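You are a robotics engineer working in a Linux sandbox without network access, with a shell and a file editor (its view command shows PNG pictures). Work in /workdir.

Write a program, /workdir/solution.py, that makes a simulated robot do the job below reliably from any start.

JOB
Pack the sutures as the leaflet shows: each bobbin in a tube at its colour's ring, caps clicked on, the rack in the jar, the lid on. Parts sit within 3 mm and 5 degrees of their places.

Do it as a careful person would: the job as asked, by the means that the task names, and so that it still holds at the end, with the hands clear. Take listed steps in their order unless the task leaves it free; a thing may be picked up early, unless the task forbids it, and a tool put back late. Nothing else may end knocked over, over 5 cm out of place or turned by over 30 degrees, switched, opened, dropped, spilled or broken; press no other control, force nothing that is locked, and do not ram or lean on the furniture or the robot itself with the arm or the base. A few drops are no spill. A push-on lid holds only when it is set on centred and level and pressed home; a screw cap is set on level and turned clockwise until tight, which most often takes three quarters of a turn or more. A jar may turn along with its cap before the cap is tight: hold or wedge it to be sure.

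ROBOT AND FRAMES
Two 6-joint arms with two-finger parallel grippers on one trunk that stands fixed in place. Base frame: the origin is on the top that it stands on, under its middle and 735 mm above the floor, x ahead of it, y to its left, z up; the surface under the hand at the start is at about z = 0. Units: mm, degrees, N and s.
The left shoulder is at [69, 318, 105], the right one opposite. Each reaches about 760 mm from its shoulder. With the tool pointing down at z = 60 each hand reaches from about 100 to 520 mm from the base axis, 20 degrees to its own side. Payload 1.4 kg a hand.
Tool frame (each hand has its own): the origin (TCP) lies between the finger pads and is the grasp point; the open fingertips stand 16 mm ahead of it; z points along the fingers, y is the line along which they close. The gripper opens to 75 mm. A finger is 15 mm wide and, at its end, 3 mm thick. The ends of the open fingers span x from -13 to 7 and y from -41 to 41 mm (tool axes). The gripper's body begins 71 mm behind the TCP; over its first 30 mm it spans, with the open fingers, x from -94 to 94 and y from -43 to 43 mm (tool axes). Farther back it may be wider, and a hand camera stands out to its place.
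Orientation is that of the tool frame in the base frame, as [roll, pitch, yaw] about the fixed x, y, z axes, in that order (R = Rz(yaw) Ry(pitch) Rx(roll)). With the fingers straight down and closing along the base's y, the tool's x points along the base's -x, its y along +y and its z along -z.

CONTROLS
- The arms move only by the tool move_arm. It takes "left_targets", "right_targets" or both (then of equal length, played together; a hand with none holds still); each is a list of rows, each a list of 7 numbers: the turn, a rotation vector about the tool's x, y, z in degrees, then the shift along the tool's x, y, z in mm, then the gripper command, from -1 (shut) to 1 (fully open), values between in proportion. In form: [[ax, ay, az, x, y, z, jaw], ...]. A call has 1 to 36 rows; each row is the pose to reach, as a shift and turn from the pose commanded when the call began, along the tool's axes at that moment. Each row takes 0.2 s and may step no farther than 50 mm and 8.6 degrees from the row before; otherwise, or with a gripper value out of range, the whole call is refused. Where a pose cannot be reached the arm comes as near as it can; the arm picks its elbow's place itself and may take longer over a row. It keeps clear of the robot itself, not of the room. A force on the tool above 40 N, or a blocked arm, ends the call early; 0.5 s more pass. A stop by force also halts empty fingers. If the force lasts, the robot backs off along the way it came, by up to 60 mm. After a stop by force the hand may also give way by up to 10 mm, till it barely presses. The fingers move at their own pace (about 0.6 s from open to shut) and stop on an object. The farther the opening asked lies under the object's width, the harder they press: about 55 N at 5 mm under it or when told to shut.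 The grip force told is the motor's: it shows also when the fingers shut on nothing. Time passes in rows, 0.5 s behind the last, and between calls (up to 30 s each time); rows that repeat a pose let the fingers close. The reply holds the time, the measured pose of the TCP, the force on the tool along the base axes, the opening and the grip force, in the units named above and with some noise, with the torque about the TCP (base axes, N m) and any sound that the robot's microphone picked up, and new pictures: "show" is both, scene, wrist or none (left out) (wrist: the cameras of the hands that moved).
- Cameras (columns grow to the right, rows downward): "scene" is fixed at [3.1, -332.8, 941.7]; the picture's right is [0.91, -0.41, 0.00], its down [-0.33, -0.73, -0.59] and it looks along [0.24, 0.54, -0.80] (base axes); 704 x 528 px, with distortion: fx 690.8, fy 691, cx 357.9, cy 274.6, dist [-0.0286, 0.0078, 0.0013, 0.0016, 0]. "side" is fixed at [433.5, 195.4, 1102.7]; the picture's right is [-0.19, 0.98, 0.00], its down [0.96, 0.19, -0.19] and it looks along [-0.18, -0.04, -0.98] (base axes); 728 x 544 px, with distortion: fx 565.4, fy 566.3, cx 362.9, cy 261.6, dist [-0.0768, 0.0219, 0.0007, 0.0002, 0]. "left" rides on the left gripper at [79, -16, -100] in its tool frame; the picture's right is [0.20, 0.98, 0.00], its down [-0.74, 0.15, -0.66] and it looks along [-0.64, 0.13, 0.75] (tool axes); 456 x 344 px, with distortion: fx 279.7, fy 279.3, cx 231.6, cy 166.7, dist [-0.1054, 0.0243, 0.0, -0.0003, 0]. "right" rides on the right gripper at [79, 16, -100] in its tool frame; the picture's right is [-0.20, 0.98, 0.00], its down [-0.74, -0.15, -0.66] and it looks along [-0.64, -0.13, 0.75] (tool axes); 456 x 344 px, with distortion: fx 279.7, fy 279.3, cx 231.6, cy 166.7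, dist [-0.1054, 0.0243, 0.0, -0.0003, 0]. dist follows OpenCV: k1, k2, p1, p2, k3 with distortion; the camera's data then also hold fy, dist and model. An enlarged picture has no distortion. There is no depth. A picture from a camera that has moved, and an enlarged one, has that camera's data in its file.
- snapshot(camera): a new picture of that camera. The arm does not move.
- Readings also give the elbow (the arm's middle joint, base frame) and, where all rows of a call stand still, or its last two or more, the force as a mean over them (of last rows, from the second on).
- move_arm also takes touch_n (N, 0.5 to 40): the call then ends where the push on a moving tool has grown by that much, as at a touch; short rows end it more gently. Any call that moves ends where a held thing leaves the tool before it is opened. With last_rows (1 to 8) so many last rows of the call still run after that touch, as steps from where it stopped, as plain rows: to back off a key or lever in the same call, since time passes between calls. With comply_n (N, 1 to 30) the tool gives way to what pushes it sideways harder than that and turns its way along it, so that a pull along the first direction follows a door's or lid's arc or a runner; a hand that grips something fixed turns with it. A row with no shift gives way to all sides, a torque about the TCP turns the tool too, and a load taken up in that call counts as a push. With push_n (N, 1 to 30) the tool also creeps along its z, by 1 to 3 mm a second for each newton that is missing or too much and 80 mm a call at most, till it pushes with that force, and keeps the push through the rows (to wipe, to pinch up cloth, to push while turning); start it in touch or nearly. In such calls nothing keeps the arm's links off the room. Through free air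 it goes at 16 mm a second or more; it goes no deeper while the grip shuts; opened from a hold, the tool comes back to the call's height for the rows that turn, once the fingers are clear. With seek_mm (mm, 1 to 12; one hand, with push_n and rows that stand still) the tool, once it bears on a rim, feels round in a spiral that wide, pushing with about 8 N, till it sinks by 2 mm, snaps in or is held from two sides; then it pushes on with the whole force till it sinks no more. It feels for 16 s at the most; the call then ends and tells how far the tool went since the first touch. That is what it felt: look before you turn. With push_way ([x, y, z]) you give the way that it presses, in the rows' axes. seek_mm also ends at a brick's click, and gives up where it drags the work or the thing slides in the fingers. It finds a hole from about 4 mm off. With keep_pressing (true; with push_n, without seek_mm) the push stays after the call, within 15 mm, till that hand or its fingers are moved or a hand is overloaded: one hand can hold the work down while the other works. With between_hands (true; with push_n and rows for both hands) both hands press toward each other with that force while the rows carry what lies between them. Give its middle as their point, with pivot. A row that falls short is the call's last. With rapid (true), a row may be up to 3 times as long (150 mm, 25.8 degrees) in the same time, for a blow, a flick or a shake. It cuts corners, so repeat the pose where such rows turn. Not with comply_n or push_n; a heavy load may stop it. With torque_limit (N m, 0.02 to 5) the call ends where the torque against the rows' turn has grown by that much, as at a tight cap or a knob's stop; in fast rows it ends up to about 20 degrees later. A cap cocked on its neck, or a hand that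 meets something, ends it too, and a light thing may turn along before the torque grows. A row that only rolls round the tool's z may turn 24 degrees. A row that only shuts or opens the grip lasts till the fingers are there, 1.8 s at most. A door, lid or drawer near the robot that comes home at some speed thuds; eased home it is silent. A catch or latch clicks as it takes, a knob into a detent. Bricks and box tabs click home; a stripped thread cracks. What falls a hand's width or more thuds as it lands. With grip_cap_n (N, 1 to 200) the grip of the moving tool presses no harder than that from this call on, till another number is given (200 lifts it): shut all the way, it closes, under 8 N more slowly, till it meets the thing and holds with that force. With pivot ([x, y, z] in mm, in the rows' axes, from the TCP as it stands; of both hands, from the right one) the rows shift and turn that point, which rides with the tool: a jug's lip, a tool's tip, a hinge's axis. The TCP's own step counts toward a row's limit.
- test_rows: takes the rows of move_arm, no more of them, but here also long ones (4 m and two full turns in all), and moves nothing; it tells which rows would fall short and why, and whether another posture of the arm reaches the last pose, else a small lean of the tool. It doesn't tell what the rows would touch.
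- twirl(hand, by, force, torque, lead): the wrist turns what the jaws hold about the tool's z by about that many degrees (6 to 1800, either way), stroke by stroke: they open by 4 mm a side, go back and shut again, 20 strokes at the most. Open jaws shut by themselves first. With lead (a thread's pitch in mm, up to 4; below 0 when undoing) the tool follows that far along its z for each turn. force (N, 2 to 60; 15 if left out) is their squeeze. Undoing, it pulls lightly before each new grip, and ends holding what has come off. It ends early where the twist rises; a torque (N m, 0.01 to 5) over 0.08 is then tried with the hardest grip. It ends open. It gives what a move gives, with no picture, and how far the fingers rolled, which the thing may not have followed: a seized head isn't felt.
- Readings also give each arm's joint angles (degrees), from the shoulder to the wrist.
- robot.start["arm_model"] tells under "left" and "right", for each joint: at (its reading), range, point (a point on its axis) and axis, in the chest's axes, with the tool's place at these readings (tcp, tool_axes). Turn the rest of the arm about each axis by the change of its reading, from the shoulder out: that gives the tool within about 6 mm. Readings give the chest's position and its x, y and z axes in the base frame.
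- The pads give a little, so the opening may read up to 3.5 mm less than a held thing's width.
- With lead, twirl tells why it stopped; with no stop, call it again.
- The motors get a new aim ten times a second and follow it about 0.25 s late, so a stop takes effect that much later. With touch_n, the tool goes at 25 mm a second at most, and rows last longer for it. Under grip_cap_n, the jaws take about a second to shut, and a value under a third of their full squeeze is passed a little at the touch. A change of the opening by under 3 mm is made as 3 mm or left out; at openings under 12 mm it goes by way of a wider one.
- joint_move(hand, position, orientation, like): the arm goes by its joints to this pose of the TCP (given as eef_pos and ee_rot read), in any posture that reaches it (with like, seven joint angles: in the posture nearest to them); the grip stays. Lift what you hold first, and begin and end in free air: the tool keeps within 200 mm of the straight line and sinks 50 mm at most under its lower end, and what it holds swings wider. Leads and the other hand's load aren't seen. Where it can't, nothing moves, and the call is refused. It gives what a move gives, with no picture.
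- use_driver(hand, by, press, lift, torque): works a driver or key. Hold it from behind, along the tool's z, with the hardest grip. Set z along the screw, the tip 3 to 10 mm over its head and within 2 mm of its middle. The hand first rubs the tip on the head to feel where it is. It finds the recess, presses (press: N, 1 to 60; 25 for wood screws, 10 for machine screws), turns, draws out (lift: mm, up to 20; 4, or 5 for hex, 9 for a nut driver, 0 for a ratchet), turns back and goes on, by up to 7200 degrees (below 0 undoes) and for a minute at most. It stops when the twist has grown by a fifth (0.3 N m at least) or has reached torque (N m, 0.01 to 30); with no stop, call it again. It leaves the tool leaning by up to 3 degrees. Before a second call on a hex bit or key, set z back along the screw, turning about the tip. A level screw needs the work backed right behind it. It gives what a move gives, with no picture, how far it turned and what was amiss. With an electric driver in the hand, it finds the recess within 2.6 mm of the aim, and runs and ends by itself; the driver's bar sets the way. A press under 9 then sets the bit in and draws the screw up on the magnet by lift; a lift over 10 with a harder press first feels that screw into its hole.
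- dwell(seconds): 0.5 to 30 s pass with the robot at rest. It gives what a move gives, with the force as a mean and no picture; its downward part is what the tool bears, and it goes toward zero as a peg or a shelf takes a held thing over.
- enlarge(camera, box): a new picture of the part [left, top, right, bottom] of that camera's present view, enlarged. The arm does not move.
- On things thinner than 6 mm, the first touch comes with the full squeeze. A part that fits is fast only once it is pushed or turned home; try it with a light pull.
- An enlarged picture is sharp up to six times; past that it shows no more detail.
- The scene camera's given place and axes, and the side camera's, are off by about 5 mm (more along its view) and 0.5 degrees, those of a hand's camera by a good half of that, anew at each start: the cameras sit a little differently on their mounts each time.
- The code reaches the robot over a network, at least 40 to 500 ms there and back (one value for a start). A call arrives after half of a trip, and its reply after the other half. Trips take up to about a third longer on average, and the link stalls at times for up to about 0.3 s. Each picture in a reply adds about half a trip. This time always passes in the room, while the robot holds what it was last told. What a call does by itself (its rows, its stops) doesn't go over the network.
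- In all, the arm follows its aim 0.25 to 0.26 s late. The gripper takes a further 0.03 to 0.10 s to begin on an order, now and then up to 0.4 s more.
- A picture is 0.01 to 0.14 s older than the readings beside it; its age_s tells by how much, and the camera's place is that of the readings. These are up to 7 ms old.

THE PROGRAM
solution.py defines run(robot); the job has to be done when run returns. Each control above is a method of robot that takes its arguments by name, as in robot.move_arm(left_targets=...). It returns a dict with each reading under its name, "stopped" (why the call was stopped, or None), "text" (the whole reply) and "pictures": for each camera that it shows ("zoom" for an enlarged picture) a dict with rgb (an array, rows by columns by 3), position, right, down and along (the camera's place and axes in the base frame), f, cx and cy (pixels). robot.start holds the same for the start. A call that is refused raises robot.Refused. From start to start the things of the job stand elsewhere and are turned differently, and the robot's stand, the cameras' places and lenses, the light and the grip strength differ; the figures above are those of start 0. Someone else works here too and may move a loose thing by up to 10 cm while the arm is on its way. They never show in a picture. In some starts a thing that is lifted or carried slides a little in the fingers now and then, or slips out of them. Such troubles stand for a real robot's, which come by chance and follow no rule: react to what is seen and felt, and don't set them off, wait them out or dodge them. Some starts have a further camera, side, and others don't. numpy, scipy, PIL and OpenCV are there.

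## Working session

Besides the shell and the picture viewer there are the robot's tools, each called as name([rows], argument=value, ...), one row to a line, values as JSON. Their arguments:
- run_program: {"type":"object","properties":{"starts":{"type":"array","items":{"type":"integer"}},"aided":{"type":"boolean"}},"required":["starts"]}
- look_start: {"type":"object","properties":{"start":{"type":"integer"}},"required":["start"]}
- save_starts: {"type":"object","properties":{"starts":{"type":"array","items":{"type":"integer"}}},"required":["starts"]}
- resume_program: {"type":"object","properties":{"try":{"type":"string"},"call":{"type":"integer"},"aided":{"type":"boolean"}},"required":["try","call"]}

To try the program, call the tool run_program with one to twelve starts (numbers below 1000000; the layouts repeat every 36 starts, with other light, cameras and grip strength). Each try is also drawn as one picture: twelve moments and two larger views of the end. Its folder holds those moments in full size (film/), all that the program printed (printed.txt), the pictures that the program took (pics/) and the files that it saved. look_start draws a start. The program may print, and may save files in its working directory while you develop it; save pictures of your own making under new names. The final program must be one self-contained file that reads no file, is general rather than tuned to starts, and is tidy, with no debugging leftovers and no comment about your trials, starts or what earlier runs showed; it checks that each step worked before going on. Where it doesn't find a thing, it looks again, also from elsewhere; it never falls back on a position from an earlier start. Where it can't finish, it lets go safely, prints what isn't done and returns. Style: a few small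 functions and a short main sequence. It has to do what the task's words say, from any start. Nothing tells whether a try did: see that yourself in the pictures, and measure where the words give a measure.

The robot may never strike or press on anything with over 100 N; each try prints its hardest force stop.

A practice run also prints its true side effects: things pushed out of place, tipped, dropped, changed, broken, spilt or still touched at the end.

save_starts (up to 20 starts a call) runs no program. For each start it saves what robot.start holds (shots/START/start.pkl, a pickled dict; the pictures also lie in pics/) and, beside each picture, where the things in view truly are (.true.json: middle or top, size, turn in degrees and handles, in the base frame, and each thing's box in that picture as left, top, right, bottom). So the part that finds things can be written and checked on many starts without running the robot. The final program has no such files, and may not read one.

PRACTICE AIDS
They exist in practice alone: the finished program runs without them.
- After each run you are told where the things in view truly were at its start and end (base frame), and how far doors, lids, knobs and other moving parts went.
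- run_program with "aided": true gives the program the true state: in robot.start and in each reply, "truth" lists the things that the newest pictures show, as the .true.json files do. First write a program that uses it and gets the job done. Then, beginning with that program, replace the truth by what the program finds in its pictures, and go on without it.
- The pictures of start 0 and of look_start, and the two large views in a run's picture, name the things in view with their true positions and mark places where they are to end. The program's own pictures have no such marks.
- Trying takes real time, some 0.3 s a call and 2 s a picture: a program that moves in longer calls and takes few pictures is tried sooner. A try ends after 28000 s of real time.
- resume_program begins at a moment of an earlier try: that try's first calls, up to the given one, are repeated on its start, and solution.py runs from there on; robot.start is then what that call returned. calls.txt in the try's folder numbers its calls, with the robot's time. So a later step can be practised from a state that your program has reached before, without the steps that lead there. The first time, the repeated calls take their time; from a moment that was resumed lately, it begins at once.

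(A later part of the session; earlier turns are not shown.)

```bash
cd /workdir; cat src/e_plan.py src/f_find.py
```

```text
# ---------------------------------------------------------------- choosing how to hold the hand

PINCH = shift(-1, 0, 11)        # between the pads, near their tips
AZIMUTHS, TILTS = np.arange(-180, 180, 10), np.arange(-15, 71, 5)


def pinching(azimuth, tilt):
    """The tool's pose from its pinch."""
    return leaning(azimuth, tilt) @ inv(PINCH)


def strain(margin, scale):
    return np.where(margin > 0, np.exp(-np.maximum(margin, 0) / scale), np.inf)


def hand_room(poses, opening, posts):
    spheres = hand_spheres(opening)
    return clearance(transform(poses, spheres[:, :3]), spheres[:, 3], posts)


def hand_costs(arm, posts, shape, pinch, rise, opening, watched, tilts=TILTS, azimuths=AZIMUTHS):
    """A cost for each tilt and azimuth of a hand that lifts a shape from a pinch and sees a watched point."""
    poses = shift(*pinch) @ pinching(azimuths, tilts[:, None]) @ shift(*shape.aside)
    stroke = np.stack([poses, shift(z=rise) @ poses])
    askew = np.angle(polar(azimuths) / (complex(*pinch[:2]) - flat(arm.base)), deg=True)
    cost = (strain(arm.leeway(stroke).min(0) - 1.5, 4) + strain(arm.elbow_room(stroke).min(0), 10)
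            + ((tilts[:, None] - 20) / 50) ** 2 + (askew / 150) ** 2)
    able = cost < np.inf
    posts = posts[abs(posts[:, 0] - complex(*pinch[:2])) - posts[:, 1].real < 220]
    cost[able] += 3 * strain(hand_room(poses[able], opening, posts) - 1.5, 2)
    # Higher up, the arm may have to draw the hand in, over what stands near it.
    way = arm.reached(shift(z=np.arange(4, 100, 6))[:, None] @ stroke[1][able]) - poses[able]
    for below, radius in ((shape.grip, shape.span), (6, opening / 2 + 4)):
        points = pinch + way[..., None, :3, 3] - [0, 0, below]
        cost[able] += strain(clearance(points, 0, posts + [0, radius, 0]).min(0) - 1, 2)
    cameras = stroke[1][able] @ arm.mount
    sight = watched + (cameras[:, None, :3, 3] - watched) * np.linspace(0.05, 0.7, 30)[:, None]
    screens = posts[posts[:, 2].real > watched[2] + 10] + [0, 9, 0]
    _, up, ahead = transform(inv(cameras), watched[None])[:, 0].T
    cost[able] += strain(clearance(sight, 0, screens) + 3, 3) + strain(up / ahead + 0.54, 0.03)
    return cost


# ---------------------------------------------------------------- finding the things

STANDING = (3, 3, 2, 0.5, 0.5, 1.5)
IN_HOLDER = (0.7, 0.7, 0.4, 0.7, 0.7, 0.01)
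SNUG = (0.7, 0.7, 0.2, 0.3, 0.3, 0.01)
# Where in a picture a target may lie, and at what cost. A load hides the first.
RAYS = np.array([(0, -0.3, 1, 0), (0.55, -0.35, 1, 100), (-0.55, -0.35, 1, 100),
                 (0.6, -0.5, 1, 150), (-0.6, -0.5, 1, 150)])


def viewpoints(arm, table, target, reach, tilt=10):
    """Poses well over the things, within reach of the arm's base, from which it sees a target; best first."""
    distances = np.arange(160, 800, 20)
    rays, off_centre = RAYS[bool(arm.load):, :3], RAYS[bool(arm.load):, 3]
    tilts = np.array([[arm.tilt]]) if arm.bulky else TILTS[:, None]
    aims = transform(arm.mount, np.multiply.outer(distances, rays))
    poses = shift(*target) @ leaning(AZIMUTHS, tilts) @ shift(*np.moveaxis(-aims, -1, 0))[:, :, None, None]
    out = flat(poses) - flat(arm.base)
    askew = abs(np.angle(out / (complex(*target[:2]) - flat(arm.base)), deg=True))
    good = (abs(poses[..., 2, 3] - 260) < 140) & (abs(out) < reach) & (out.real > 50) & (askew < 75)
    if arm.load:
        good &= poses[..., 2, 3] > arm.ceiling
    good[good] = (arm.leeway(poses[good]) > 4) & (arm.elbow_room(poses[good]) > 15)
    good[good] = hand_room(poses[good], OPEN, table.posts(arm.load)) > 18
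    if not good.any():
        raise NoView("the %s hand has no view of a spot" % arm.hand)
    cost = abs(tilts - tilt) + abs(distances[:, None, None, None] - 280) / 12 + askew / 4 + off_centre[:, None, None]
    order = np.argsort(cost[good])
    return poses[good][order][cost[good][order] < cost[good].min() + 50]


def view(arm, table, target, half, reach=260, tilt=10):
    arm.travel(viewpoints(arm, table, target, reach, tilt)[0])
    return arm.look(target, half)


def tiles(arm, middle, radius):
    """Spots around an arm whose views together cover a circle."""
    rings = ((160, 40), (260, 33), (400, 25), (600, 18))
    spots = sorted(((bearing, out) for out, step in rings for bearing in np.linspace(-100, 100, 200 // step + 1)))
    spots = np.array([flat(arm.base) + out * polar(bearing) for bearing, out in spots])
    return spots[abs(spots - middle) < radius + 60]


def sweep(arm, table, middle, radius):
    pictures = []
    for spot in tiles(arm, middle, radius):
        with suppress(Trouble):
            pictures.append(view(arm, table, space(spot, 40), 160))
    return pictures


def align_block(shape, pose, pictures):
    """A row of marks also matches one slot further on; the block's own outline tells where it begins."""
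    near = space(square(0, 5, 0.7).ravel(), 0)
    poses = pose @ standing(np.array([-1, 0, 1]) * (ROW[1] - ROW[0]))
    return max(poses, key=lambda one: sum(picture.match(shape, one, near).max() for picture in pictures))


def find(arm, table, shape, pictures, grid, itself=None):
    """The pose of the likeliest thing of this shape in the pictures that a second look bears out."""
    sign, taken = SIGNS[shape], table.posts(itself)
    taken = taken[taken[:, 2].real > 9]
    for _, guess in sightings(pictures, shape, grid, taken):
        with suppress(Trouble):
            closer = [view(arm, table, space(flat(guess @ standing(spot)), sign.z + sign.mark.top / 2), 110)
                      for spot in sign.slots[len(sign.slots) // 6::3]]
            match, pose = next(sightings(closer, shape, square(flat(guess), shape.span + 30, 1.0), taken))
            if shape.lines:
                pose = align_block(shape, pose, closer)
                match = (match + max(picture.locate(shape, pose, 4, STANDING)[1] for picture in closer)) / 2
            if match > sign.least:
                return pose
    raise Trouble("the %s is not to be seen" % shape.name)


def search(arm, table, thing):
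    """Find a thing that has been moved: first near where it was, then all around."""
    spot, period = flat(thing.pose), SIGNS[thing.shape].period
    for radius in (0, 150, 450):
        with suppress(Trouble):
            pictures = sweep(arm, table, spot, radius) if radius else [view(arm, table, thing.at(30), 300)]
            pose = find(arm, table, thing.shape, pictures, square(spot, radius + 150 + thing.shape.span, 1.5), thing)
            turn = (heading(pose) - heading(thing.pose) + period / 2) % period - period / 2
            thing.pose = standing(flat(pose), thing.level, heading(thing.pose) + turn)
            return
    raise Trouble("the %s is not to be seen" % thing.shape.name)


def see(picture, thing, reach=12):
    """Correct a thing's pose from a picture: first that of its root, then its own."""
    if thing.root is thing:
        guess, spread = standing(flat(thing.pose), (thing.pose[2, 3] + thing.level) / 2, heading(thing.pose)), STANDING
    else:
        see(picture, thing.root, reach)
        guess, spread, reach = thing.pose, SNUG if thing.shape is BOBBIN else IN_HOLDER, 1.5
    pose, share = picture.locate(thing.showing, guess, reach, spread)
    if share + thing.credit < LEAST_SHARES[thing.shape] + DOUBT * thing.distance(flat(pose)):
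        raise Missing(thing)
    thing.pose = pose


def close_up(arm, thing):
    shape = thing.showing
    half = max(1.3 * shape.span, (shape.top - shape.hidden) / 2, 0 if thing.root is thing else 32) + 10
    return arm.look(thing.at((shape.hidden + shape.top) / 2), half)


def watch(arm, thing, reach=12):
    """Look at a thing from where the hand is."""
    see(close_up(arm, thing), thing, reach)


def visit(arm, table, thing, tilt=10):
    """Go and look at a thing, and search for its root if that has been moved. Returns the picture."""
    for _ in range(3):
        picture = view(arm, table, thing.at(0.7 * thing.shape.top), min(thing.root.shape.span, 60) + 35, 400, tilt)
        with suppress(Missing):
            see(picture, thing.root, 25)
            return picture
        search(arm, table, thing.root)
    raise Missing(thing.root)


# ---------------------------------------------------------------- learning an arm's errors

def fit_fingers(arm):
    """Find where the hand's camera sits, from its view of the open fingers."""
    arm.set_jaw(OPEN)
    picture = Picture(enlarge(arm.robot, arm.hand), arm.told_mount)
    shifts = np.array(list(product(np.arange(-10, 10.1, 0.8), repeat=3)))
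    start = shift(*shifts[picture.match(FINGERS, np.eye(4), shifts).argmax()])
    fingers, _ = picture.fit(FINGERS, start, [3, 3, 3, 0.01, 0.01, 0.01])
    arm.finger_mount = inv(fingers) @ arm.told_mount
    arm.assume(np.zeros(len(ERROR_SPREAD)))


def sight_rack(arm, spot, half):
    """The rack's pose in the frame of a camera that may be some degrees off its reading, or None."""
    picture = arm.look(space(spot, 40), half)
    grid, camera, guesses = square(spot, half, 2.0), picture.camera, []
    for lean in product((-6, -3, 0, 3, 6), repeat=2):
        picture.camera = displaced(camera, [0, 0, 0, *lean, 0])
        match, pose = next(sightings([picture], RACK, grid))
        guesses.append((match, inv(picture.camera) @ pose))
    picture.camera, (_, pose) = np.eye(4), max(guesses, key=itemgetter(0))
    for _ in range(2):
        pose, share = picture.fit(RACK, pose, [9, 9, 9, 3, 3, 3], shift(z=40), (5, 4, 3, 2, 1.5, 1, 1))
    return pose if share > 0.55 else None


def solve_errors(arm, views):
    """Fit the arm's errors to its views of the rack. Returns the rack's pose and the worst misfit."""
    def racks():
        return np.array([arm.true(reading) @ arm.mount @ seen for reading, seen in views]) @ shift(z=40)

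    def misfit(unknowns):
        arm.assume(unknowns[3:] * ERROR_SPREAD)
        off = to_motion(inv(standing(complex(*unknowns[:2]), 40, unknowns[2])) @ racks())
        off[:, 5] = (off[:, 5] + 30) % 60 - 30
        return np.r_[(off / np.repeat([0.6, 0.12], 3)).ravel(), unknowns[3:]]

    first = racks()[0]
    start = np.r_[first[:2, 3], heading(first), 0 * ERROR_SPREAD]
    best = least_squares(misfit, start).x
    return standing(complex(*best[:2]), 0, best[2]), abs(misfit(best)).max()


def calibrate(arm, table, rack):
    """Learn the arm's errors, and the rack's pose, from eight views of the rack that agree."""
    views, visited, misses = [], [], 0
    while len(views) < 8:
        spot = flat(rack.pose)
        poses = viewpoints(arm, table, space(spot, 40), np.clip(abs(spot - flat(arm.base)), 260, 380 if views else 260))
        poses = poses[:2 * len(poses) // 3 + 1]
        joints = arm.joints(poses)
        novelty = np.min([norm(joints - other, axis=1) for other in visited[-7:] or [joints]], axis=0)
        arm.travel(poses[novelty.argmax()])
        visited.append(joints[novelty.argmax()])
        seen = sight_rack(arm, spot, 75 if len(views) > 1 and not misses else 130)
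        misses = misses + 1 if seen is None else 0
        if misses > (2 if views else 0) or len(visited) > 30:
            raise Trouble("the rack is not to be seen")
        if not misses:
            views.append((arm.reading, seen))
            rack.pose, worst = solve_errors(arm, views)
            if worst > 6 and len(views) > 1:
                del views[:-1]
                rack.pose, _ = solve_errors(arm, views)


def nearest(arms, spot):
    return min(arms, key=lambda arm: abs(flat(arm.base) - spot))


def rack_guesses(robot, arms):
    """Where the rack may be: as the fixed cameras see it, then all around the arms."""
    for camera in sorted({"scene", "side"} & set(robot.start["pictures"]), reverse=True):
        shot = enlarge(robot, camera)
        match, pose = next(sightings([Picture(shot, camera_pose(shot))], RACK, square(400, 600, 2.0)))
        if match > 0.4:
            yield flat(pose)
    for arm in arms:
        yield from tiles(arm, flat(arm.base) + 200, 250)


def meet_rack(robot, arms, table, rack, known=()):
    """Find the rack and calibrate on it the nearest of these arms, which is returned."""
    for spot in chain(known, rack_guesses(robot, arms)):
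        arm, rack.pose = nearest(arms, spot), standing(spot)
        with suppress(Trouble):
            calibrate(arm, table, rack)
            return arm
        arm.park()
    raise Trouble("the rack is not to be seen")
```

```bash
cd /workdir; cat src/g_handle.py src/g_lost.py
```

```text
# ---------------------------------------------------------------- planning a move

HOVER = 28
DOABLE = 7      # the highest cost of a move that is tried
HANDY = 380     # the distance from its base at which an arm works best


@dataclass(frozen=True)
class Seat:
    """How a part goes into or onto its holder: heights of its foot over the holder's."""
    mouth: float            # where it can first touch
    rest: float             # where it ends
    drops: tuple = (0,)     # how far over that it may be let go


SEATS = {RING: Seat(40, 4), SPOT: Seat(23, 0), (BOBBIN, TUBE): Seat(72, 4, (28, 36, 44)), (CAP, TUBE): Seat(72, 62),
         (FULL_RACK, JAR): Seat(134, 5), (LID, JAR): Seat(134, 126)}
TRIM = Seat(5, 5)       # for a rack that is in the jar already


@dataclass
class Move:
    """A way to bring a part to a holder."""
    cost: float
    arm: Arm
    part: Thing
    holder: Thing
    seat: Seat
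    hand: np.ndarray        # the tool's pose from the pinch, as it takes the part
    azimuth: float          # of the hand as it puts the part
    drop: float


def trims(part):
    return part.shape is FULL_RACK and any(holder.shape is JAR for holder in part.holders)


def taking_costs(arm, table, part):
    if arm.load is part:
        off = abs(TILTS - arm.tilt)
        return np.where(off == off.min(), 0, np.inf)[:, None] + 0 * AZIMUTHS
    shape = part.shape
    lifted = replace(shape, posts=((0, 0, 0),)) if trims(part) else shape
    return hand_costs(arm, table.posts(part), lifted, part.at(shape.grip), HOVER, shape.width + 12, part.at(shape.top))


def putting_costs(arm, table, part, holder, seat):
    shape = part.shape
    watched = holder.at(shape.top if holder.shape is SPOT else seat.mouth + 4 + max(0, shape.grip - 61))
    return np.array([hand_costs(arm, table.posts(part), shape, holder.at(seat.rest + drop + shape.grip),
                                seat.mouth + 8 - seat.rest - drop, shape.width + 5, watched)
                     + (drop - seat.drops[0]) / 40 for drop in seat.drops])


def plan_moves(arm, table, pairs, turn_costs=0):
    """For each pair of a part and a holder, the best way to bring them together."""
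    takes, puts, moves = {}, {}, []
    for part, holder in pairs:
        seat = SEATS.get(holder.shape) or SEATS[part.shape, holder.shape]
        if part not in takes:
            takes[part] = taking_costs(arm, table, part)
        if holder not in puts:
            puts[holder] = putting_costs(arm, table, part, holder, seat)
        costs = takes[part][..., None] + puts[holder][..., None, :] + turn_costs
        drop, tilt, first, last = np.unravel_index(costs.argmin(), costs.shape)
        hand = pinching(AZIMUTHS[first], TILTS[tilt]) @ shift(*part.shape.aside)
        cost = min(costs.min(), 2 * DOABLE)
        moves.append(Move(cost, arm, part, holder, seat, hand, AZIMUTHS[last], seat.drops[drop]))
    return moves


def share_out(moves):
    """The cheapest choice of moves that gives each part a holder of its own."""
    parts, holders = (list(dict.fromkeys(map(attrgetter(role), moves))) for role in ("part", "holder"))
    places = {(parts.index(move.part), holders.index(move.holder)): move for move in moves}
    costs = np.full((len(parts), len(holders)), np.inf)
    for place, move in places.items():
        costs[place] = move.cost ** 2
    return [places[place] for place in zip(*linear_sum_assignment(costs))]


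def unhandiness(spots, base):
    return abs(abs(spots - base) - HANDY)


def free_spots(table, arms, thing, base):
    """Some spots between the things and the arms with room for this thing; those handiest from a base first."""
    corners = np.array([flat(other.pose) for other in table.things] + [flat(arm.base) for arm in arms])
    spots = square(flat(thing.pose), 500, 8).ravel()
    spots = spots[Delaunay(space(corners, 0)[:, :2]).find_simplex(space(spots, 0)[:, :2]) >= 0]
    posts = [*table.posts(thing)[1:], *((flat(arm.base), 130, 0) for arm in arms),
             *((flat(other.pose), 65, 0) for other in table.all(RACK, FULL_RACK, JAR, LID) if other is not thing)]
    gaps = clearance(space(spots, 0)[:, None], thing.shape.span, posts)
    costs = unhandiness(spots, base) + 0.3 * thing.distance(spots) - 2 * np.minimum(gaps, 40)
    chosen = []
    for spot in spots[gaps > 8][np.argsort(costs[gaps > 8])]:
        if len(chosen) < 25 and all(abs(spot - other) > 30 for other in chosen):
            chosen.append(spot)
    return chosen


def relays(arms, table, thing, part, holder):
    """The moves that set a thing down at a better spot, each rated together with the part's move after it."""
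    arm = nearest(arms, flat((holder if holder.shape is JAR else part).pose))
    base, start = flat(arm.base), thing.pose
    turn = 0
    if thing in holder.holders:         # the holder is to face the arm
        turn = np.angle((base - flat(start)) / (flat(holder.pose) - flat(start)), deg=True)
    turn_costs = 0.5 * abs(polar(AZIMUTHS - AZIMUTHS[:, None]) - polar(turn))
    pairs = [(thing, Thing(SPOT, table, standing(spot))) for spot in free_spots(table, arms, thing, base)]
    rated = []
    for rank, move in enumerate(plan_moves(nearest(arms, flat(start)), table, pairs, turn_costs)):
        if move.cost < DOABLE:
            thing.pose = move.holder.pose @ spin(2, heading(start) + move.azimuth + 180 - heading(move.hand))
            after = plan_moves(arm, table, [(part, holder)])[0].cost
            gain = unhandiness(flat(start), base) - unhandiness(flat(thing.pose), base)
            if after < DOABLE or gain > 30:
                rated.append((move.cost + after + rank / 20 - gain / 100, move))
    thing.pose = start
    return rated


def plan_relay(arms, table, part, holder):
    """A move that sets the part, or what it is to go into, down where one arm can bring them together."""
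    loose = [thing for thing in (holder.root, part) if thing.root is thing and (thing.shape, part.shape) != (JAR, LID)]
    rated = [one for thing in loose for one in relays(arms, table, thing, part, holder)]
    if not rated:
        raise Trouble("the %s is out of reach" % part.shape.name)
    return min(rated, key=itemgetter(0))[1]


def plan_trim(arm, table, rack, jar):
    """A move that shifts the rack in the jar, with a hand so steep that its camera looks down on the rim."""
    costs = taking_costs(arm, table, rack) + abs(TILTS[:, None] + 5) / 8
    tilt, azimuth = np.unravel_index(costs.argmin(), costs.shape)
    return Move(costs.min(), arm, rack, jar, TRIM, pinching(AZIMUTHS[azimuth], TILTS[tilt]), AZIMUTHS[azimuth], 0)


def plan_next(arms, active, table, pairs):
    """The hardest of the moves that can be made now, or else one that prepares for them."""
    if active.load:
        moves = plan_moves(active, table, [pair for pair in pairs if pair[0] is active.load])
        moves = [move for move in moves if move.cost < DOABLE]
        return min(moves or plan_moves(active, table, [(active.load, active.load.home)]), key=attrgetter("cost"))
    part, holder = pairs[0]
    if trims(part):
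        return plan_trim(nearest(arms, flat(holder.pose)), table, part, holder)
    moves = min((share_out(plan_moves(arm, table, pairs)) for arm in arms),
                key=lambda moves: sum(move.cost for move in moves) + 0.5 * (moves[0].arm is not active))
    log('COSTS', np.sort([move.cost for move in moves]))
    doable = [move for move in moves if move.cost < DOABLE]
    return max(doable, key=attrgetter("cost")) if doable else plan_relay(arms, table, moves[0].part, moves[0].holder)


# ---------------------------------------------------------------- taking and putting

GRIP_FORCE = 45
IN_HAND = (1, 0.5, 1, 0.4, 0.6, 0.4)
NUDGES = 1.5 * np.array([0, 0, 1, -1, 2, 1j, -1j, -2, 3])


def feel_load(arm):
    """Make sure that the part is still held. If not, it is to be looked for where it was taken."""
    part = arm.load
    if arm.opening < part.shape.width - 4:
        arm.load = None
        part.go_home()
        raise Missing(part)


def watch_load(arm):
    """Correct the pose of the held part from a picture; it may have slid or swung between the pads."""
    feel_load(arm)
    part = arm.load
    picture, pinch = close_up(arm, part), inv(part.local) @ PINCH
    pose, share = picture.fit(part.shape, part.pose, IN_HAND, pinch)
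    if share < 0.58:
        angles = np.arange(-15, 15.1, 0.75)
        across, down = np.array(list(product(np.arange(-3, 3.1, 0.75), np.arange(-12, 4.1, 0.5)))).T
        slides = np.outer(across, np.cross(pinch[:3, 1], [0, 0, 1])) + space(0, down)
        swings = part.pose @ pinch @ spin(1, angles) @ inv(pinch)
        doubt = np.add.outer(0.01 * abs(angles), 0.02 * abs(across))
        matches = np.array([picture.match(part.shape, swung, slides) for swung in swings]) - doubt
        swing, slide = np.unravel_index(matches.argmax(), matches.shape)
        other, its_share = picture.fit(part.shape, swings[swing] @ shift(*slides[slide]), IN_HAND, pinch)
        pose = other if its_share - doubt[swing, slide] > share + 0.05 else pose
    part.pose = pose


def take(arm, part, hand, lift):
    shape = part.shape
    slack = 5 if shape is JAR else 0    # any bit of its wall will do

    def grasp(rise):
        return shift(*part.at(shape.grip + rise)) @ hand

    arm.jaw = shape.width + 14
    arm.travel(grasp(HOVER))
    watch(arm, part)
    arm.glide(grasp(shape.top - shape.grip + 8))
    watch(arm, part)
    for tolerance in (1.5, 1.5, 2, 3.5):
        arm.settle(grasp(0))
        watch(arm, part)
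        if norm((arm.pose - grasp(0))[:3, 3]) < tolerance + slack:
            break
    else:
        raise Trouble("the fingers do not get to the %s" % shape.name)
    arm.set_jaw(0, grip_cap_n=GRIP_FORCE)
    if abs(arm.opening + 1 - shape.width) > 3:
        arm.set_jaw(shape.width + 14)
        raise Trouble("the fingers have missed the %s" % shape.name)
    with suppress(Missing):
        watch(arm, part, shape.span / 4)
    part.leave_for(arm)
    part.local[1, 3] -= (part.local @ shift(z=shape.grip))[1, 3] + shape.aside[1]
    arm.load = part
    arm.glide(shift(z=lift) @ arm.pose, 8)
    watch_load(arm)


def preview(move):
    """Measure the jar from the pose that is to serve it, where the arm's remaining errors are the same."""
    turn = spin(2, move.azimuth + 180 - heading(move.hand))
    move.arm.jaw = OPEN
    move.arm.travel(shift(*move.holder.at(JAR.top + 40)) @ turn @ move.hand)
    see(close_up(move.arm, move.holder), move.holder, 25)


class Putting:
    """The steps by which a held part goes into or onto its holder."""

    def __init__(self, move, table):
        self.arm, self.part, self.holder, self.seat = move.arm, move.part, move.holder, move.seat
        self.azimuth, self.drop, self.table = move.azimuth, move.drop, table
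        self.expected = 0j      # where the part is to be found, from its holder's axis, once it is let go

    def target(self, z, nudge=0):
        return shift(*self.holder.at(self.seat.mouth) + space(nudge * polar(self.azimuth), z - self.seat.mouth))

    def goal(self, z, nudge=0):
        """The tool's pose that holds the part upright with its foot at this height in the holder."""
        hand = inv(self.part.local)
        return self.target(z, nudge) @ spin(2, self.azimuth + 180 - heading(hand)) @ hand

    @property
    def height(self):
        return (self.part.pose - self.target(0))[2, 3]

    def approach(self, first):
        """Come over the holder. The load will hide the jar, so a look from aside tells whether that has moved."""
        arm, holder = self.arm, self.holder
        if holder.shape is JAR:
            previewed = holder.pose
            with suppress(NoView):
                see(view(arm, self.table, holder.at(110), 85, 420), holder, 25)
            if first and holder.distance(flat(previewed)) < 6:
                holder.pose = previewed
        arm.travel(self.goal(self.seat.mouth + HOVER))
        watch_load(arm)
        if holder.root.shape is RACK:
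            watch(arm, holder if holder.shape is TUBE else holder.root)

    def aim(self, z, nudge=0):
        arm, root = self.arm, self.holder.root
        for _ in range(3):
            arm.settle(self.goal(z, nudge))
            if arm.force[2] > 2.5 * FREE_FORCE:
                raise Trouble("something is in the way of the %s" % self.part.shape.name)
            watch_load(arm)
            if root.shape is RACK:
                watch(arm, root)
            log('OFF', round(self.part.distance(flat(self.target(0, nudge))), 2), 'height', round(self.height - z, 2))
            if self.part.distance(flat(self.target(0, nudge))) < 1:
                break

    def sink(self, z, nudge=0):
        """Lower the part till it touches. Tells whether it came to that height."""
        with suppress(Trouble):
            self.arm.glide(self.goal(z, nudge), 4, touch_n=10)
        log('SINK', z, round(self.height, 2), self.arm.force)
        return self.height < z + 7

    def enter(self, nudge):
        """Try to bring the part through the holder's mouth and down. Tells whether it went."""
        seat = self.seat
        self.aim(seat.mouth + 2.8 + self.part.shape.span / 10, nudge)
        self.arm.glide(self.goal(seat.mouth - 5, nudge), 2)
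        log('ENTER', round(self.height - seat.mouth, 2), self.arm.force)
        if self.arm.force[2] > FREE_FORCE or self.height > seat.mouth - 2:
            return False
        if (self.part.shape, self.holder.shape) == (CAP, TUBE):
            return self.click()
        return self.sink(seat.rest + self.drop - 0.5, nudge)

    def click(self):
        """Press the cap ever harder. Tells whether it was heard to snap on."""
        for depth in range(4, 26, 3):
            self.arm.glide(self.goal(self.seat.rest - depth), 2)
            log('PRESS', depth, round(self.height, 2), self.arm.force, self.arm.heard)
            on_rim = self.height > self.seat.rest + 1.5 and self.arm.force[2] > 2 * FREE_FORCE
            if "snap" in self.arm.heard or on_rim or self.arm.force[2] > 28:
                break
        self.arm.glide(self.goal(self.seat.rest))
        return "snap" in self.arm.heard

    def off_centre(self):
        """How far the rack's knob lies beside the jar's axis; its known height tells how far away it is."""
        knob = self.part.at(RACK.top)
        off, sight = knob - self.holder.at(self.seat.rest + RACK.top), knob - (self.arm.pose @ self.arm.mount)[:3, 3]
        return complex(*(off - sight * off[2] / sight[2])[:2])

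    def hop(self):
        """Lift the rack a little and set it down, as upright as it stood, till it lands in the middle of the jar."""
        arm, landing = self.arm, self.arm.pose
        for _ in range(8):
            watch(arm, self.holder)
            self.expected = self.off_centre() + self.part.bias
            log('HOP', np.round(self.expected, 1), np.round(self.part.bias, 1), round(self.height, 1))
            if abs(self.expected) < 1:
                break
            landing = standing(-0.8 * self.expected) @ landing
            arm.glide(shift(z=12) @ arm.pose, 6)
            arm.glide(shift(z=10) @ landing)
            with suppress(Trouble):
                arm.glide(shift(z=-1) @ landing, 4, touch_n=10)
            watch_load(arm)

    def let_go(self):
        arm, part, holder = self.arm, self.part, self.holder
        arm.set_jaw(part.shape.width + 4.5)
        arm.load = None
        part.level, part.puts = holder.level + self.seat.rest, part.puts + 1
        pose = standing(flat(holder.pose), holder.pose[2, 3] + self.seat.rest, heading(part.pose))
        part.on = holder.on if holder.shape is SPOT else holder
        part.pose = pose
        arm.glide(shift(z=HOVER) @ arm.pose, 8)

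    def confirm(self):
        """See that the part is there, if need be from elsewhere."""
        for _ in range(3):
            with suppress(Missing):
                return watch(self.arm, self.part)
            visit(self.arm, self.table, self.part)
        self.part.go_home()
        raise Missing(self.part)

    def measure(self):
        """See that the rack or the lid sits level and in the middle of the jar."""
        part, jar = self.part, self.holder
        if part.shape is FULL_RACK:
            see(visit(self.arm, self.table, jar), part)
            centred = abs(self.off_centre()) < min(1.5 + 0.2 * part.puts, 2.8)
            if self.seat is TRIM:
                part.bias += 0.7 * (self.off_centre() - self.expected)
            log('SEATED full rack', space(self.off_centre(), 0))
        else:
            centred = part.distance(flat(jar.pose)) < 6
        log('SITS', part.shape.name, part.local[:3, 3], np.degrees(part.pose[:2, 2]))
        if not centred or self.height > self.seat.rest + 3.5 or part.pose[2, 2] < 0.999:
            raise Trouble("the %s does not sit right" % part.shape.name)

    def insert(self):
        for attempt, nudge in enumerate(NUDGES):
            if attempt == 0 or self.holder.shape is JAR:
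                self.approach(attempt == 0)
            if self.enter(nudge):
                return
        raise Stuck("the %s does not go in" % self.part.shape.name)

    def run(self):
        self.arm.heard = ""
        if self.seat is TRIM:
            self.hop()
        else:
            self.insert()
        self.let_go()
        self.confirm()
        if self.holder.shape is JAR:
            self.measure()


# ---------------------------------------------------------------- parts that have been dropped

ON_TOP, ON_BLOCK = 1, 27        # heights at which a dropped part may stand
RIGHTING = np.array([-35, -30, -25])    # tilts of a hand that can turn a lying part upright
SURE = 0.5                      # share of its outline that shows a dropped part


def stances(pictures, upright, grid, posts):
    """The ways that a dropped part may have come to rest, as (match, shape, pose), likeliest first."""
    tries = [(upright, ON_TOP, 0), (upright, ON_BLOCK, 0)] + [(UPTURNED_CAP, ON_TOP, 0)] * (upright is CAP)
    found = []
    for shape, z, yaw in tries + [(LYING[upright], ON_TOP, yaw) for yaw in range(0, 180, 7)]:
        mark = replace(shape, stride=3) if shape is LYING[upright] else shape
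        score = agreement([score_map(picture, mark, z, grid, yaw) for picture in pictures], 2)
        for spot, radius, _ in posts[posts[:, 2].real > z + 9]:
            score[abs(grid - spot) < 0.75 * radius.real] = 0
        found.append((score.max(), shape, standing(grid.flat[score.argmax()], z, yaw)))
    return sorted(found, key=itemgetter(0), reverse=True)


def middle(shape, pose):
    return flat(pose @ standing(np.mean([spot for spot, _, _ in shape.posts])))


def examine(pictures, upright, spot, posts):
    """What lies at a spot, as two close pictures show it: (share of its outline, shape, pose)."""
    guesses = {shape: pose for _, shape, pose in stances(pictures, upright, square(spot, 40, 1.0), posts)[::-1]}
    shape = LYING[upright]
    flipped = guesses[shape] @ standing(2 * middle(shape, np.eye(4)), 0, 180)
    rated = []
    for shape, guess in [*guesses.items(), (shape, flipped)]:
        poses, shares = zip(*(picture.locate(shape, guess, 3, (3, 3, 2, 0.5, 0.5, 4)) for picture in pictures))
        rated.append((np.mean(shares) - 2 * DOUBT * abs(flat(poses[0]) - flat(poses[1])), shape, poses[np.argmax(shares)]))
    log('EXAMINED', np.round(spot), [(round(r, 2), s.name + '^' * (s is UPTURNED_CAP), np.round(p[:3, 3]).tolist(), round(heading(p))) for r, s, p in rated])
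    return max(rated, key=itemgetter(0))


def two_views(arm, table, spot, half):
    return [view(arm, table, space(spot, 15), half, 400, tilt) for tilt in (20, -15)]


def seek(arm, table, part, upright, spot):
    """Look for a dropped part ever farther around a spot, and note how it lies. Tells whether it is found."""
    posts, tried = table.posts(part), []
    for radius in (0, 150, 350):
        with suppress(Trouble):
            pictures = sweep(arm, table, spot, radius) if radius else two_views(arm, table, spot, 160)
            found = stances(pictures, upright, square(spot, radius + 130, 1.5), posts)
            log('STANCES', radius, [(round(float(m), 2), s.name + '^' * (s is UPTURNED_CAP), np.round(middle(s, p)), p[2, 3]) for m, s, p in found[:8]])
            for guess in [middle(shape, pose) for match, shape, pose in found if match > 0.4][:12]:
                if all(abs(guess - other) > 20 for other in tried):
                    tried.append(guess)
                    share, shape, pose = examine(two_views(arm, table, guess, 60), upright, guess, posts)
                    if share > SURE:
                        part.shape, part.on, part.local, part.level = shape, table, pose, pose[2, 3]
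                        return True
    return False


def low_costs(arm, table, part, pinch, tilts, azimuths):
    """The costs of hands that take a fallen part, or leave it, straight up from a pinch."""
    slim = replace(part.shape, posts=((0, 0, 0),))
    return hand_costs(arm, table.posts(part), slim, pinch, HOVER, slim.width + 12, pinch, tilts, azimuths)


def plan_pick(arms, table, part):
    """How to take a fallen part, if can be so that it can be turned upright: (arm, azimuth, tilt, whether so)."""
    along = np.array([heading(part.pose)])
    choices = [(RIGHTING, along, True), (np.arange(-30, 31, 5), along + [0, 180], False)]
    for tilts, azimuths, righting in [(np.array([45]), AZIMUTHS, False)] if part.shape is UPTURNED_CAP else choices:
        costs = np.array([low_costs(arm, table, part, part.at(part.shape.grip), tilts, azimuths) for arm in arms])
        arm, tilt, azimuth = np.unravel_index(costs.argmin(), costs.shape)
        if costs.min() < DOABLE:
            return arms[arm], azimuths[azimuth], tilts[tilt], righting
    raise Trouble("the %s is out of reach" % part.shape.name)


def plan_lay(arm, table, part, tilt):
    """The tool's pose that lays a fallen part across the arm's reach, where either of its ends can be taken."""
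    rated = []
    for rank, spot in enumerate(free_spots(table, [arm], part, flat(arm.base))):
        pinch = space(spot, max(part.shape.grip, part.shape.width / 2) + 1.5)
        azimuths = np.angle(spot - flat(arm.base), deg=True) + np.array([90, -90])
        lays, takes = low_costs(arm, table, part, pinch, np.array([tilt, RIGHTING[1]]), azimuths)
        rated.append((max(lays.min(), *takes) + rank / 20, shift(*pinch) @ pinching(azimuths[lays.argmin()], tilt)))
    cost, pose = min(rated, key=itemgetter(0), default=(np.inf, None))
    if cost > DOABLE:
        raise Trouble("there is no room for the %s" % part.shape.name)
    return pose


def lay(arm, goal):
    with suppress(Trouble):
        arm.travel(shift(z=HOVER) @ goal)
        arm.glide(goal, 3, touch_n=10)
    arm.set_jaw(arm.load.shape.width + 10)
    arm.load = None
    arm.glide(shift(z=HOVER) @ arm.pose, 8)
```

```bash
cd /workdir; cat src/h_job.py; cat build.sh final.sh; cat dev/debug.py
```

```text
# ---------------------------------------------------------------- the job

class Job:
    """The two arms, of which one works at a time, and what they know of the table."""

    def __init__(self, robot):
        self.robot, self.table = robot, Table()
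        self.both = [Arm(robot, hand) for hand in ("left", "right")]
        self.arms = []          # those that are calibrated
        self.arm = None         # the one that is out over the table

    def use(self, arm):
        if self.arm not in (None, arm):
            self.arm.park()
        self.arm = arm
        return arm

    def visit(self, thing):
        """Look at a thing with the arm that holds something, or else with the nearest."""
        arm = self.arm if self.arm.load else nearest(self.arms, flat(thing.pose))
        return visit(self.use(arm), self.table, thing)

    def carry_out(self, move):
        log('MOVE', move.arm.hand, move.part.shape.name, 'to', move.holder.shape.name, 'cost', round(move.cost, 2), 'tilt', round(np.degrees(np.arccos(-move.hand[2, 2]))), 'az', round(heading(move.hand) + 180), move.azimuth, 'drop', move.drop)
        arm = self.use(move.arm)
        if not arm.load:
            if move.holder.shape is JAR and move.seat is not TRIM:
                preview(move)
            take(arm, move.part, move.hand, 0 if move.seat is TRIM else HOVER + 5)
        Putting(move, self.table).run()

    def put_back(self):
        arm = self.arm
        self.carry_out(*plan_moves(arm, self.table, [(arm.load, arm.load.home)]))

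    def recover(self, trouble):
        """Look anew at what is missing or, after any other trouble, at all that is near the hand."""
        log('RECOVER', trouble)
        if self.arm.load:
            self.arm.set_jaw(0)
            with suppress(Missing):
                feel_load(self.arm)
        if isinstance(trouble, Missing):
            suspects = [trouble.thing.root]
        else:
            suspects = [thing for thing in self.table.things if thing.root is thing and thing.on is not self.arm
                        and thing.shape in LEAST_SHARES and thing.distance(flat(self.arm.pose)) < thing.shape.span + 70]
        for thing in suspects:
            spot = flat(thing.pose)
            try:
                self.visit(thing)
            except Trouble:
                if not self.arm.load:
                    raise
                self.put_back()
                self.visit(thing)
            if isinstance(trouble, Missing) and thing.distance(spot) < 6:
                trouble.thing.credit += 0.05
        if isinstance(trouble, Stuck) and self.arm.load:
            with suppress(Trouble):
                self.put_back()

    def join(self, pairs):
        """Bring parts to holders, as these pairs allow, till each holder has one."""
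        troubles = 0
        while pairs:
            move = plan_next(self.arms, self.arm, self.table, pairs)
            try:
                self.carry_out(move)
                if move.holder.shape is SPOT:
                    troubles += 1
                else:
                    pairs = [pair for pair in pairs if move.part not in pair and move.holder not in pair]
            except Trouble as trouble:
                troubles += 1
                if troubles > 7:
                    raise
                self.recover(trouble)
            if troubles > 8:
                raise Trouble("the %s is out of reach" % move.part.shape.name)

    def withdraw(self):
        """Put back what is held, or else set it down where the hand is, and park."""
        arm = self.arm or self.both[0]
        with suppress(Trouble):
            if arm.load:
                self.put_back()
        with suppress(Trouble):
            if arm.load:
                arm.glide(shift(z=-arm.load.pose[2, 3]) @ arm.pose, 4, touch_n=5)
        with suppress(Trouble):
            if arm.load:
                arm.set_jaw(arm.load.shape.width + 10)
                arm.load = None
            arm.park()


CONTENTS = {BOBBIN_BLOCK: BOBBIN, TRAY: CAP, LID: None, TUBE_BLOCK: TUBE, JAR: None}
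CLEAR_LEAD = 1.2    # of the best pairing of colours over the next


def enlist(job, arm, rack):
    """Bring out an arm, and calibrate it unless that is done."""
    job.use(arm)
    if arm not in job.arms:
        job.arms.append(meet_rack(job.robot, [arm], job.table, rack, [flat(rack.pose)]))


def look_around(arm, table, middle):
    """Add to the table what is still unknown and this arm can find. Returns the shapes that it cannot."""
    pictures = sweep(arm, table, middle, 430)
    for shape, part in CONTENTS.items():
        if not table.all(shape):
            with suppress(Trouble):
                thing = table.add(shape, table, find(arm, table, shape, pictures, square(middle, 540, 1.5)))
                for spot in SIGNS[shape].slots if part else ():
                    table.add(part, thing, standing(spot, SIGNS[shape].z))
    return [shape for shape in CONTENTS if not table.all(shape)]


def survey(job):
    table = job.table
    for arm in job.both:
        fit_fingers(arm)
        arm.park()
    rack = table.add(RACK, table, np.eye(4))
    job.arms = [meet_rack(job.robot, job.both, table, rack)]
    for arm in job.arms + job.both[::-job.arms[0].side]:
        enlist(job, arm, rack)
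        unseen = look_around(arm, table, flat(rack.pose))
        if not unseen:
            break
    else:
        raise Trouble("the %s is not to be seen" % unseen[0].name)
    enlist(job, nearest(job.both, flat(table.all(JAR)[0].pose)), rack)
    for spot in HOLES:
        table.add(RING, rack, standing(spot))


def read_colours(job, things, points, tilt):
    """The colours of some things as they differ from one another; their brightness counts little."""
    colours = np.array([visit(job.arm, job.table, one, tilt).colour(transform(one.pose, points)) for one in things])
    log('COLOURS', colours.round().tolist())
    colours -= 0.85 * colours.mean(1, keepdims=True)
    colours -= colours.mean(0)
    return colours / colours.std()


def match_colours(job):
    """Pair bobbins and rings, from further views till one pairing is clearly the best."""
    bobbins, rings = job.table.all(BOBBIN), job.table.all(RING)
    around = polar(np.arange(0, 360, 10))
    side, band = space(2.5 * around, np.linspace(28, 48, len(around))), space(12.5 * around, RING.top)
    pairings, totals = np.array(list(permutations(range(len(rings))))), 0
    job.use(nearest(job.arms, flat(rings[0].root.pose)))
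    for tilt in (10, -10, 30):
        differences = read_colours(job, bobbins, side, tilt)[:, None] - read_colours(job, rings, band, tilt)
        totals = totals + (differences ** 2).sum(2)[np.arange(len(bobbins)), pairings].sum(1)
        best, second = np.argsort(totals)[:2]
        log('PAIRING', (pairings[best] - pairings[best][0]) % 6, 'total', totals[best], 'margin', totals[second] - totals[best])
        if totals[second] - totals[best] > CLEAR_LEAD:
            break
    else:
        raise Trouble("the colours cannot be told apart")
    for colour, (bobbin, ring) in enumerate(zip(bobbins, pairings[best])):
        bobbin.colour = rings[ring].colour = colour


def place_tubes(job):
    job.join(list(product(job.table.all(TUBE), job.table.all(RING))))


def place_bobbins(job):
    pairs = product(job.table.all(BOBBIN), job.table.all(TUBE))
    job.join([(bobbin, tube) for bobbin, tube in pairs if bobbin.colour == tube.on.colour])


def place_caps(job):
    job.join(list(product(job.table.all(CAP), job.table.all(TUBE))))


def place_rack(job):
    (rack,), (jar,) = job.table.all(RACK), job.table.all(JAR)
    rack.shape = FULL_RACK
    job.visit(rack)
    job.visit(jar)
    job.join([(rack, jar)])


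def place_lid(job):
    (lid,), (jar,) = job.table.all(LID), job.table.all(JAR)
    job.join([(lid, jar)])


STEPS = (("finding the things", survey), ("matching the colours", match_colours),
         ("the tubes in the rack", place_tubes), ("the bobbins in the tubes", place_bobbins),
         ("the caps on the tubes", place_caps), ("the rack in the jar", place_rack), ("the lid on the jar", place_lid))


def run(robot):
    job = Job(robot)
    for number, (_, step) in enumerate(STEPS):
        try:
            step(job)
        except (Trouble, robot.Refused) as trouble:
            print("Stopped: %s. Not done: %s." % (trouble, ", ".join(name for name, _ in STEPS[number:])))
            break
    job.withdraw()
#!/bin/bash
# usage: build.sh [extra files appended after the program]
cd /workdir; cat src/[a-z]_*.py "$@" > solution.py; python -c "import ast;ast.parse(open('/workdir/solution.py').read())"; wc -l solution.py
#!/bin/bash
# builds the final program: the sources without their log lines
cd /workdir; cat src/[a-z]_*.py | grep -v '^\s*log(' > solution.py; python -c "import ast;ast.parse(open('/workdir/solution.py').read())"; wc -l solution.py


# ================================================================ debugging wrapper (dev only)
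import pickle, time, traceback, os
np.set_printoptions(precision=2, suppress=True, linewidth=200)
LOG = open('log.txt', 'w', buffering=1)
STATE = dict(n=0, clock=0, truth={}, fits=[], shots={})
def log(*a): print(f"[{STATE['n']:3d} {STATE['clock']:6.1f}]", *a, file=LOG)
class Spy:
    def __init__(self, robot): self._r = robot
    def __getattr__(self, name):
        f = getattr(self._r, name)
        if name not in ('move_arm', 'enlarge', 'test_rows', 'dwell', 'snapshot', 'joint_move'): return f
        def call(**kw):
            r = f(**kw); STATE['n'] += 1; STATE['clock'] = r.get('clock', STATE['clock'])
            if r.get('truth'): STATE['truth'] = r['truth']
            for t in r.get('truth') or []:
                if t['name'] in ('tube rack', 'soaking jar', 'steel lid'):
                    old = STATE.setdefault('last', {}).get(t['name'])
                    if old and norm(np.subtract(old['centre'], t['centre'])) > 3: log('TRUTH MOVED', t['name'], old['centre'], '->', t['centre'], 'yaw', old.get('yaw'), t.get('yaw'), 'tilt', t.get('tilt'))
                    if not old or norm(np.subtract(old['centre'], t['centre'])) > 3: STATE['last'][t['name']] = t
            if name == 'enlarge':
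                r['pictures']['zoom']['id'] = STATE['n']; STATE['shots'][STATE['n']] = dict(r['pictures']['zoom'], truth=r.get('truth'), rgb=cv2.imencode('.png', r['pictures']['zoom']['rgb'])[1])
            if name == 'move_arm':
                h = 'left' if 'left_targets' in kw else 'right'; rows = kw[h + '_targets']
                extra = {k: v for k, v in r.items() if not k.startswith(('left', 'right', 'chest')) and k not in ('pictures', 'text', 'clock', 'truth', 'stops so far') and not k.startswith('stopped in') and v}
                log(f"   {h[0]} {len(rows):2d}rows last{np.array(rows[-1])[3:]} pos{np.array(r[h+'_eef_pos'])} F{np.array(r[h+'_force'])} open {r[h+'_opening']} gf {r[h+'_gripper_force']}",
                    {k: v for k, v in kw.items() if 'targets' not in k} or '', extra or '')
            return r
        return call
def wrap(owner, name, after):
    f = getattr(owner, name) if owner else globals()[name]
    def g(*a, **k):
        try: r = f(*a, **k)
        except Trouble as e:
            log(name, 'TROUBLE', e); raise
        after(r, *a, **k); return r
    setattr(owner, name, g) if owner else globals().__setitem__(name, g)
def after_fit(r, pic, shape, start, spread, pivot=np.eye(4), widths=None):
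    name = getattr(shape, 'name', 'fingers')
    STATE['fits'].append(dict(id=pic.shot.get('id'), camera=pic.camera, name=name, hidden=getattr(shape, 'hidden', 0), start=start, spread=spread, pivot=pivot, pose=r[0], share=r[1]))
    tr = ''
    T = [t for t in (STATE['shots'].get(pic.shot.get('id'), {}).get('truth') or []) if t['name'].endswith(name.split()[-1]) and 'block' not in name]
    if T and pic.camera[2, 3] != 0:
        c = (r[0] @ shift(z=shape.top / 2))[:3, 3]; t = min(T, key=lambda t: norm(c - t['centre']))
        if name != 'cap' or norm(c - t['centre']) < 20: tr = f"TRUTH-fit{np.round(t['centre'] - c, 1)} tilt {t.get('tilt')}"
    log(f" fit {name} pic{pic.shot.get('id')} share {r[1]:.2f} at{r[0][:3,3].round(1)} lean{np.degrees(r[0][:2,2]).round(1)} moved{to_motion(inv(start@pivot)@r[0]@pivot).round(1)}", tr)
wrap(Picture, 'fit', after_fit)
wrap(Picture, '__init__', lambda r, pic, shot, camera: STATE.setdefault('cams', {}).__setitem__(shot.get('id'), camera))
wrap(None, 'solve_errors', lambda r, arm, views: log(' errors', len(views), 'rack', r[0][:2, 3], 'worst', round(r[1], 1), 'offsets', arm.offsets))
_sightings = sightings
def sightings(pictures, shape, grid, taken=()):
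    found = list(_sightings(pictures, shape, grid, taken))
    if not (shape is RACK and grid.size < 20000): log(' sightings', shape.name, 'pics', [p.shot.get('id') for p in pictures][:3], len(pictures), ' '.join(f'{m:.2f}@{flat(p):.0f}' for m, p in found))
    return iter(found)
_run = run
def run(robot):
    t0 = time.time()
    try: _run(Spy(robot))
    except Exception: log(traceback.format_exc()); print(traceback.format_exc().splitlines()[-1][-200:])
    log('done; real', round(time.time() - t0), 'cpu', round(time.process_time()))
    pickle.dump(STATE, open('state.pkl', 'wb'))
```

```bash
cd /workdir; grep -l "left the\|leaves\|slipped" runs/*/log.txt | head -20; for f in $(grep -l "left the\|leaves\|slipped" runs/*/log.txt); do echo == $f; grep -n -B14 "left the\|leaves\|slipped" $f | grep -v " fit " | cut -c1-230 | head -12; done | head -120
```

```text
runs/015_start0/log.txt
runs/016_start29/log.txt
runs/017_start6/log.txt
runs/024_start205/log.txt
== runs/015_start0/log.txt
887-[655 1079.5] MOVE right lid to jar cost 0.02 tilt 25 az 50 20 drop 0
888-[656 1082.3]    r  7rows last[-13.26  -0.29 -23.99   1.  ] pos[ 420.5 -141.7  189.7] F[-2.8 -0.5 -1.6] open 75.0 gf 0.0  
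890-[658 1086.6]    r 13rows last[-27.44 208.63 142.18  -0.04] pos[428.8  87.4  74.4] F[3.5 4.2 1.8] open 35.7 gf 0.0  
892-[660 1088.0]    r  2rows last[ 4.34  3.92  8.03 -0.04] pos[425.7  88.1  65.8] F[6.4 5.3 1.9] open 35.7 gf 0.1  
894-[662 1089.5]    r  3rows last[ 8.44  2.75 16.   -0.04] pos[423.6  88.2  44.9] F[-3.6 -3.4 -1.4] open 35.7 gf 0.1  
896-[664 1091.1]    r  1rows last[-0. -0.  0. -1.] pos[423.1  87.7  45.2] F[1.2 0.2 0.1] open 21.1 gf 42.4 {'grip_cap_n': 45} 
897-[665 1093.0] TRUTH MOVED steel lid [430.0, 81.0, 19.0] -> [427.0, 79.0, 51.0] yaw -9.0 -9.0 tilt 1
898-[665 1093.0]    r  6rows last[-14.37  -0.58 -29.04  -1.  ] pos[422.6  86.2  76.6] F[-0.8 -1.2 -2. ] open 21.1 gf 42.4  
900-[667 1094.7] TRUTH MOVED steel lid [427.0, 79.0, 51.0] -> [428.0, 82.0, 19.0] yaw -9.0 -8.0 tilt 0
901:[667 1094.7]    r 20rows last[ 224.18  -87.55 -298.51   -1.  ] pos[414.2  77.5 158.9] F[ 0.2 -0.2 -1.8] open 0.0 gf 0.0  {'stopped': 'stopped in row 4 (right hand): the held thing left the tool; the commanded pose is now the m
902:[667 1094.7] RECOVER stopped in row 4 (right hand): the held thing left the tool; the commanded pose is now the measured one
== runs/016_start29/log.txt
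915-[671 1222.7]    r 11rows last[-76.1   -9.17 104.67   1.  ] pos[514.8 -79.1 187.4] F[-2.4 -1.3 -1.2] open 75.0 gf 0.1  
917-[673 1228.0]    r 17rows last[ 70.92 192.77  83.71  -0.04] pos[400.4  70.2  71. ] F[-1.7 -0.3  0.5] open 36.1 gf 0.0  
919-[675 1229.4]    r  3rows last[ 4.72  3.74  8.42 -0.04] pos[398.8  72.8  59.3] F[-3.7 -4.  -0.7] open 36.1 gf 0.0  
921-[677 1231.1]    r  4rows last[ 9.31  2.03 15.26 -0.04] pos[398.7  74.6  42.7] F[-0.4 -0.6  1.5] open 36.1 gf 0.1  
923-[679 1232.7]    r  1rows last[ 0.  0.  0. -1.] pos[399.5  74.3  42.6] F[1.4 1.2 1.4] open 21.2 gf 41.4 {'grip_cap_n': 45} 
925-[681 1235.2] TRUTH MOVED steel lid [402.0, 70.0, 19.0] -> [401.0, 68.0, 47.0] yaw -6.0 -6.0 tilt 1
926-[681 1235.2]    r  8rows last[-17.27  -2.88 -27.75  -1.  ] pos[398.   72.4  70.8] F[ 0.2  0.  -3.3] open 21.2 gf 41.0  
928-[683 1237.9] TRUTH MOVED steel lid [401.0, 68.0, 47.0] -> [402.0, 65.0, 19.0] yaw -6.0 -6.0 tilt 0
929:[683 1237.9]    r 28rows last[ 109.79 -106.74 -253.43   -1.  ] pos[400.6  72.1 200. ] F[-1.5 -1.6 -2. ] open 0.0 gf 6.6  {'stopped': 'stopped in row 7 (right hand): the held thing left the tool; the commanded pose is now the m
930:[683 1237.9] RECOVER stopped in row 7 (right hand): the held thing left the tool; the commanded pose is now the measured one
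--
940-[691 1273.9]    r 31rows last[124.81 503.56 -38.7    1.  ] pos[514.9 -81.2 187.9] F[-3.1 -2.  -2.4] open 74.8 gf 0.1  
== runs/017_start6/log.txt
928-[666 1277.8]    r 20rows last[ 97.06 244.18  89.44  -0.04] pos[436.9  -8.2  66.6] F[ 1.8  1.8 -0.4] open 35.7 gf 0.0  
930-[668 1279.5]    r  3rows last[ 3.89  2.59  8.77 -0.04] pos[434.8  -6.1  57.7] F[ 0.6 -0.3  0.2] open 35.7 gf 0.2  
932-[670 1281.3]    r  4rows last[ 7.53 -0.57 17.11 -0.04] pos[435.4  -5.6  39.2] F[-1.6 -2.9  0.3] open 35.7 gf 0.1  
933-[671 1282.4]    r  2rows last[ 0.3  -0.    0.29 -0.04] pos[434.5  -5.5  38.2] F[1.3 0.6 0.8] open 35.7 gf 0.0  
935-[673 1284.3]    r  1rows last[-0.  0.  0. -1.] pos[434.   -6.   37.2] F[-1.9 -1.4 -0.2] open 21.0 gf 43.4 {'grip_cap_n': 45} 
937-[675 1287.0] TRUTH MOVED steel lid [439.0, -4.0, 19.0] -> [438.0, -5.0, 50.0] yaw 1.0 1.0 tilt 0
938-[675 1287.0]    r  8rows last[-12.49   0.42 -29.87  -1.  ] pos[433.7  -7.3  68. ] F[ 0.  -0.3 -2.3] open 21.0 gf 44.0  
940-[677 1293.7] TRUTH MOVED steel lid [438.0, -5.0, 50.0] -> [358.0, -301.0, 19.0] yaw 1.0 -63.0 tilt 0
941:[677 1293.7]    r 29rows last[ 153.77 -177.05 -266.38   -1.  ] pos[ 353.7 -304.2  246.3] F[-0.4  0.4 -1. ] open 0.0 gf 13.2  {'stopped': 'stopped in row 27 (right hand): the held thing left the tool; the commanded pose is now 
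942:[677 1293.7] RECOVER stopped in row 27 (right hand): the held thing left the tool; the commanded pose is now the measured one
== runs/024_start205/log.txt
154-[134  459.9]    l  4rows last[ 6.53  0.77 17.87 -0.17] pos[448.6 320.3  76.5] F[-0.1  0.3  1. ] open 30.8 gf 0.1  
157-[136  461.5]    l  2rows last[ 0.21  0.82  0.38 -0.17] pos[448.8 321.1  76.1] F[-0.7 -1.5  0.9] open 30.8 gf 0.0  
160-[138  463.5]    l  1rows last[-0.  0.  0. -1.] pos[449.2 320.9  75.4] F[-2.1 -1.   0.8] open 15.9 gf 46.5 {'grip_cap_n': 45} 
163-[140  466.3]    l  8rows last[-11.48   0.11 -30.84  -1.  ] pos[450.4 320.6 107.6] F[-0.8  0.  -1.2] open 15.9 gf 46.5  
166:[142  471.2]    l 17rows last[  34.87  -73.56 -139.49   -1.  ] pos[369.  247.6 224.8] F[-1.6  1.1 -1. ] open 0.0 gf 38.5  {'stopped': 'stopped in row 15 (left hand): the held thing left the tool; the commanded pose is now the 
167:[142  471.2] SKIP stopped in row 15 (left hand): the held thing left the tool; the commanded pose is now the measured one
```

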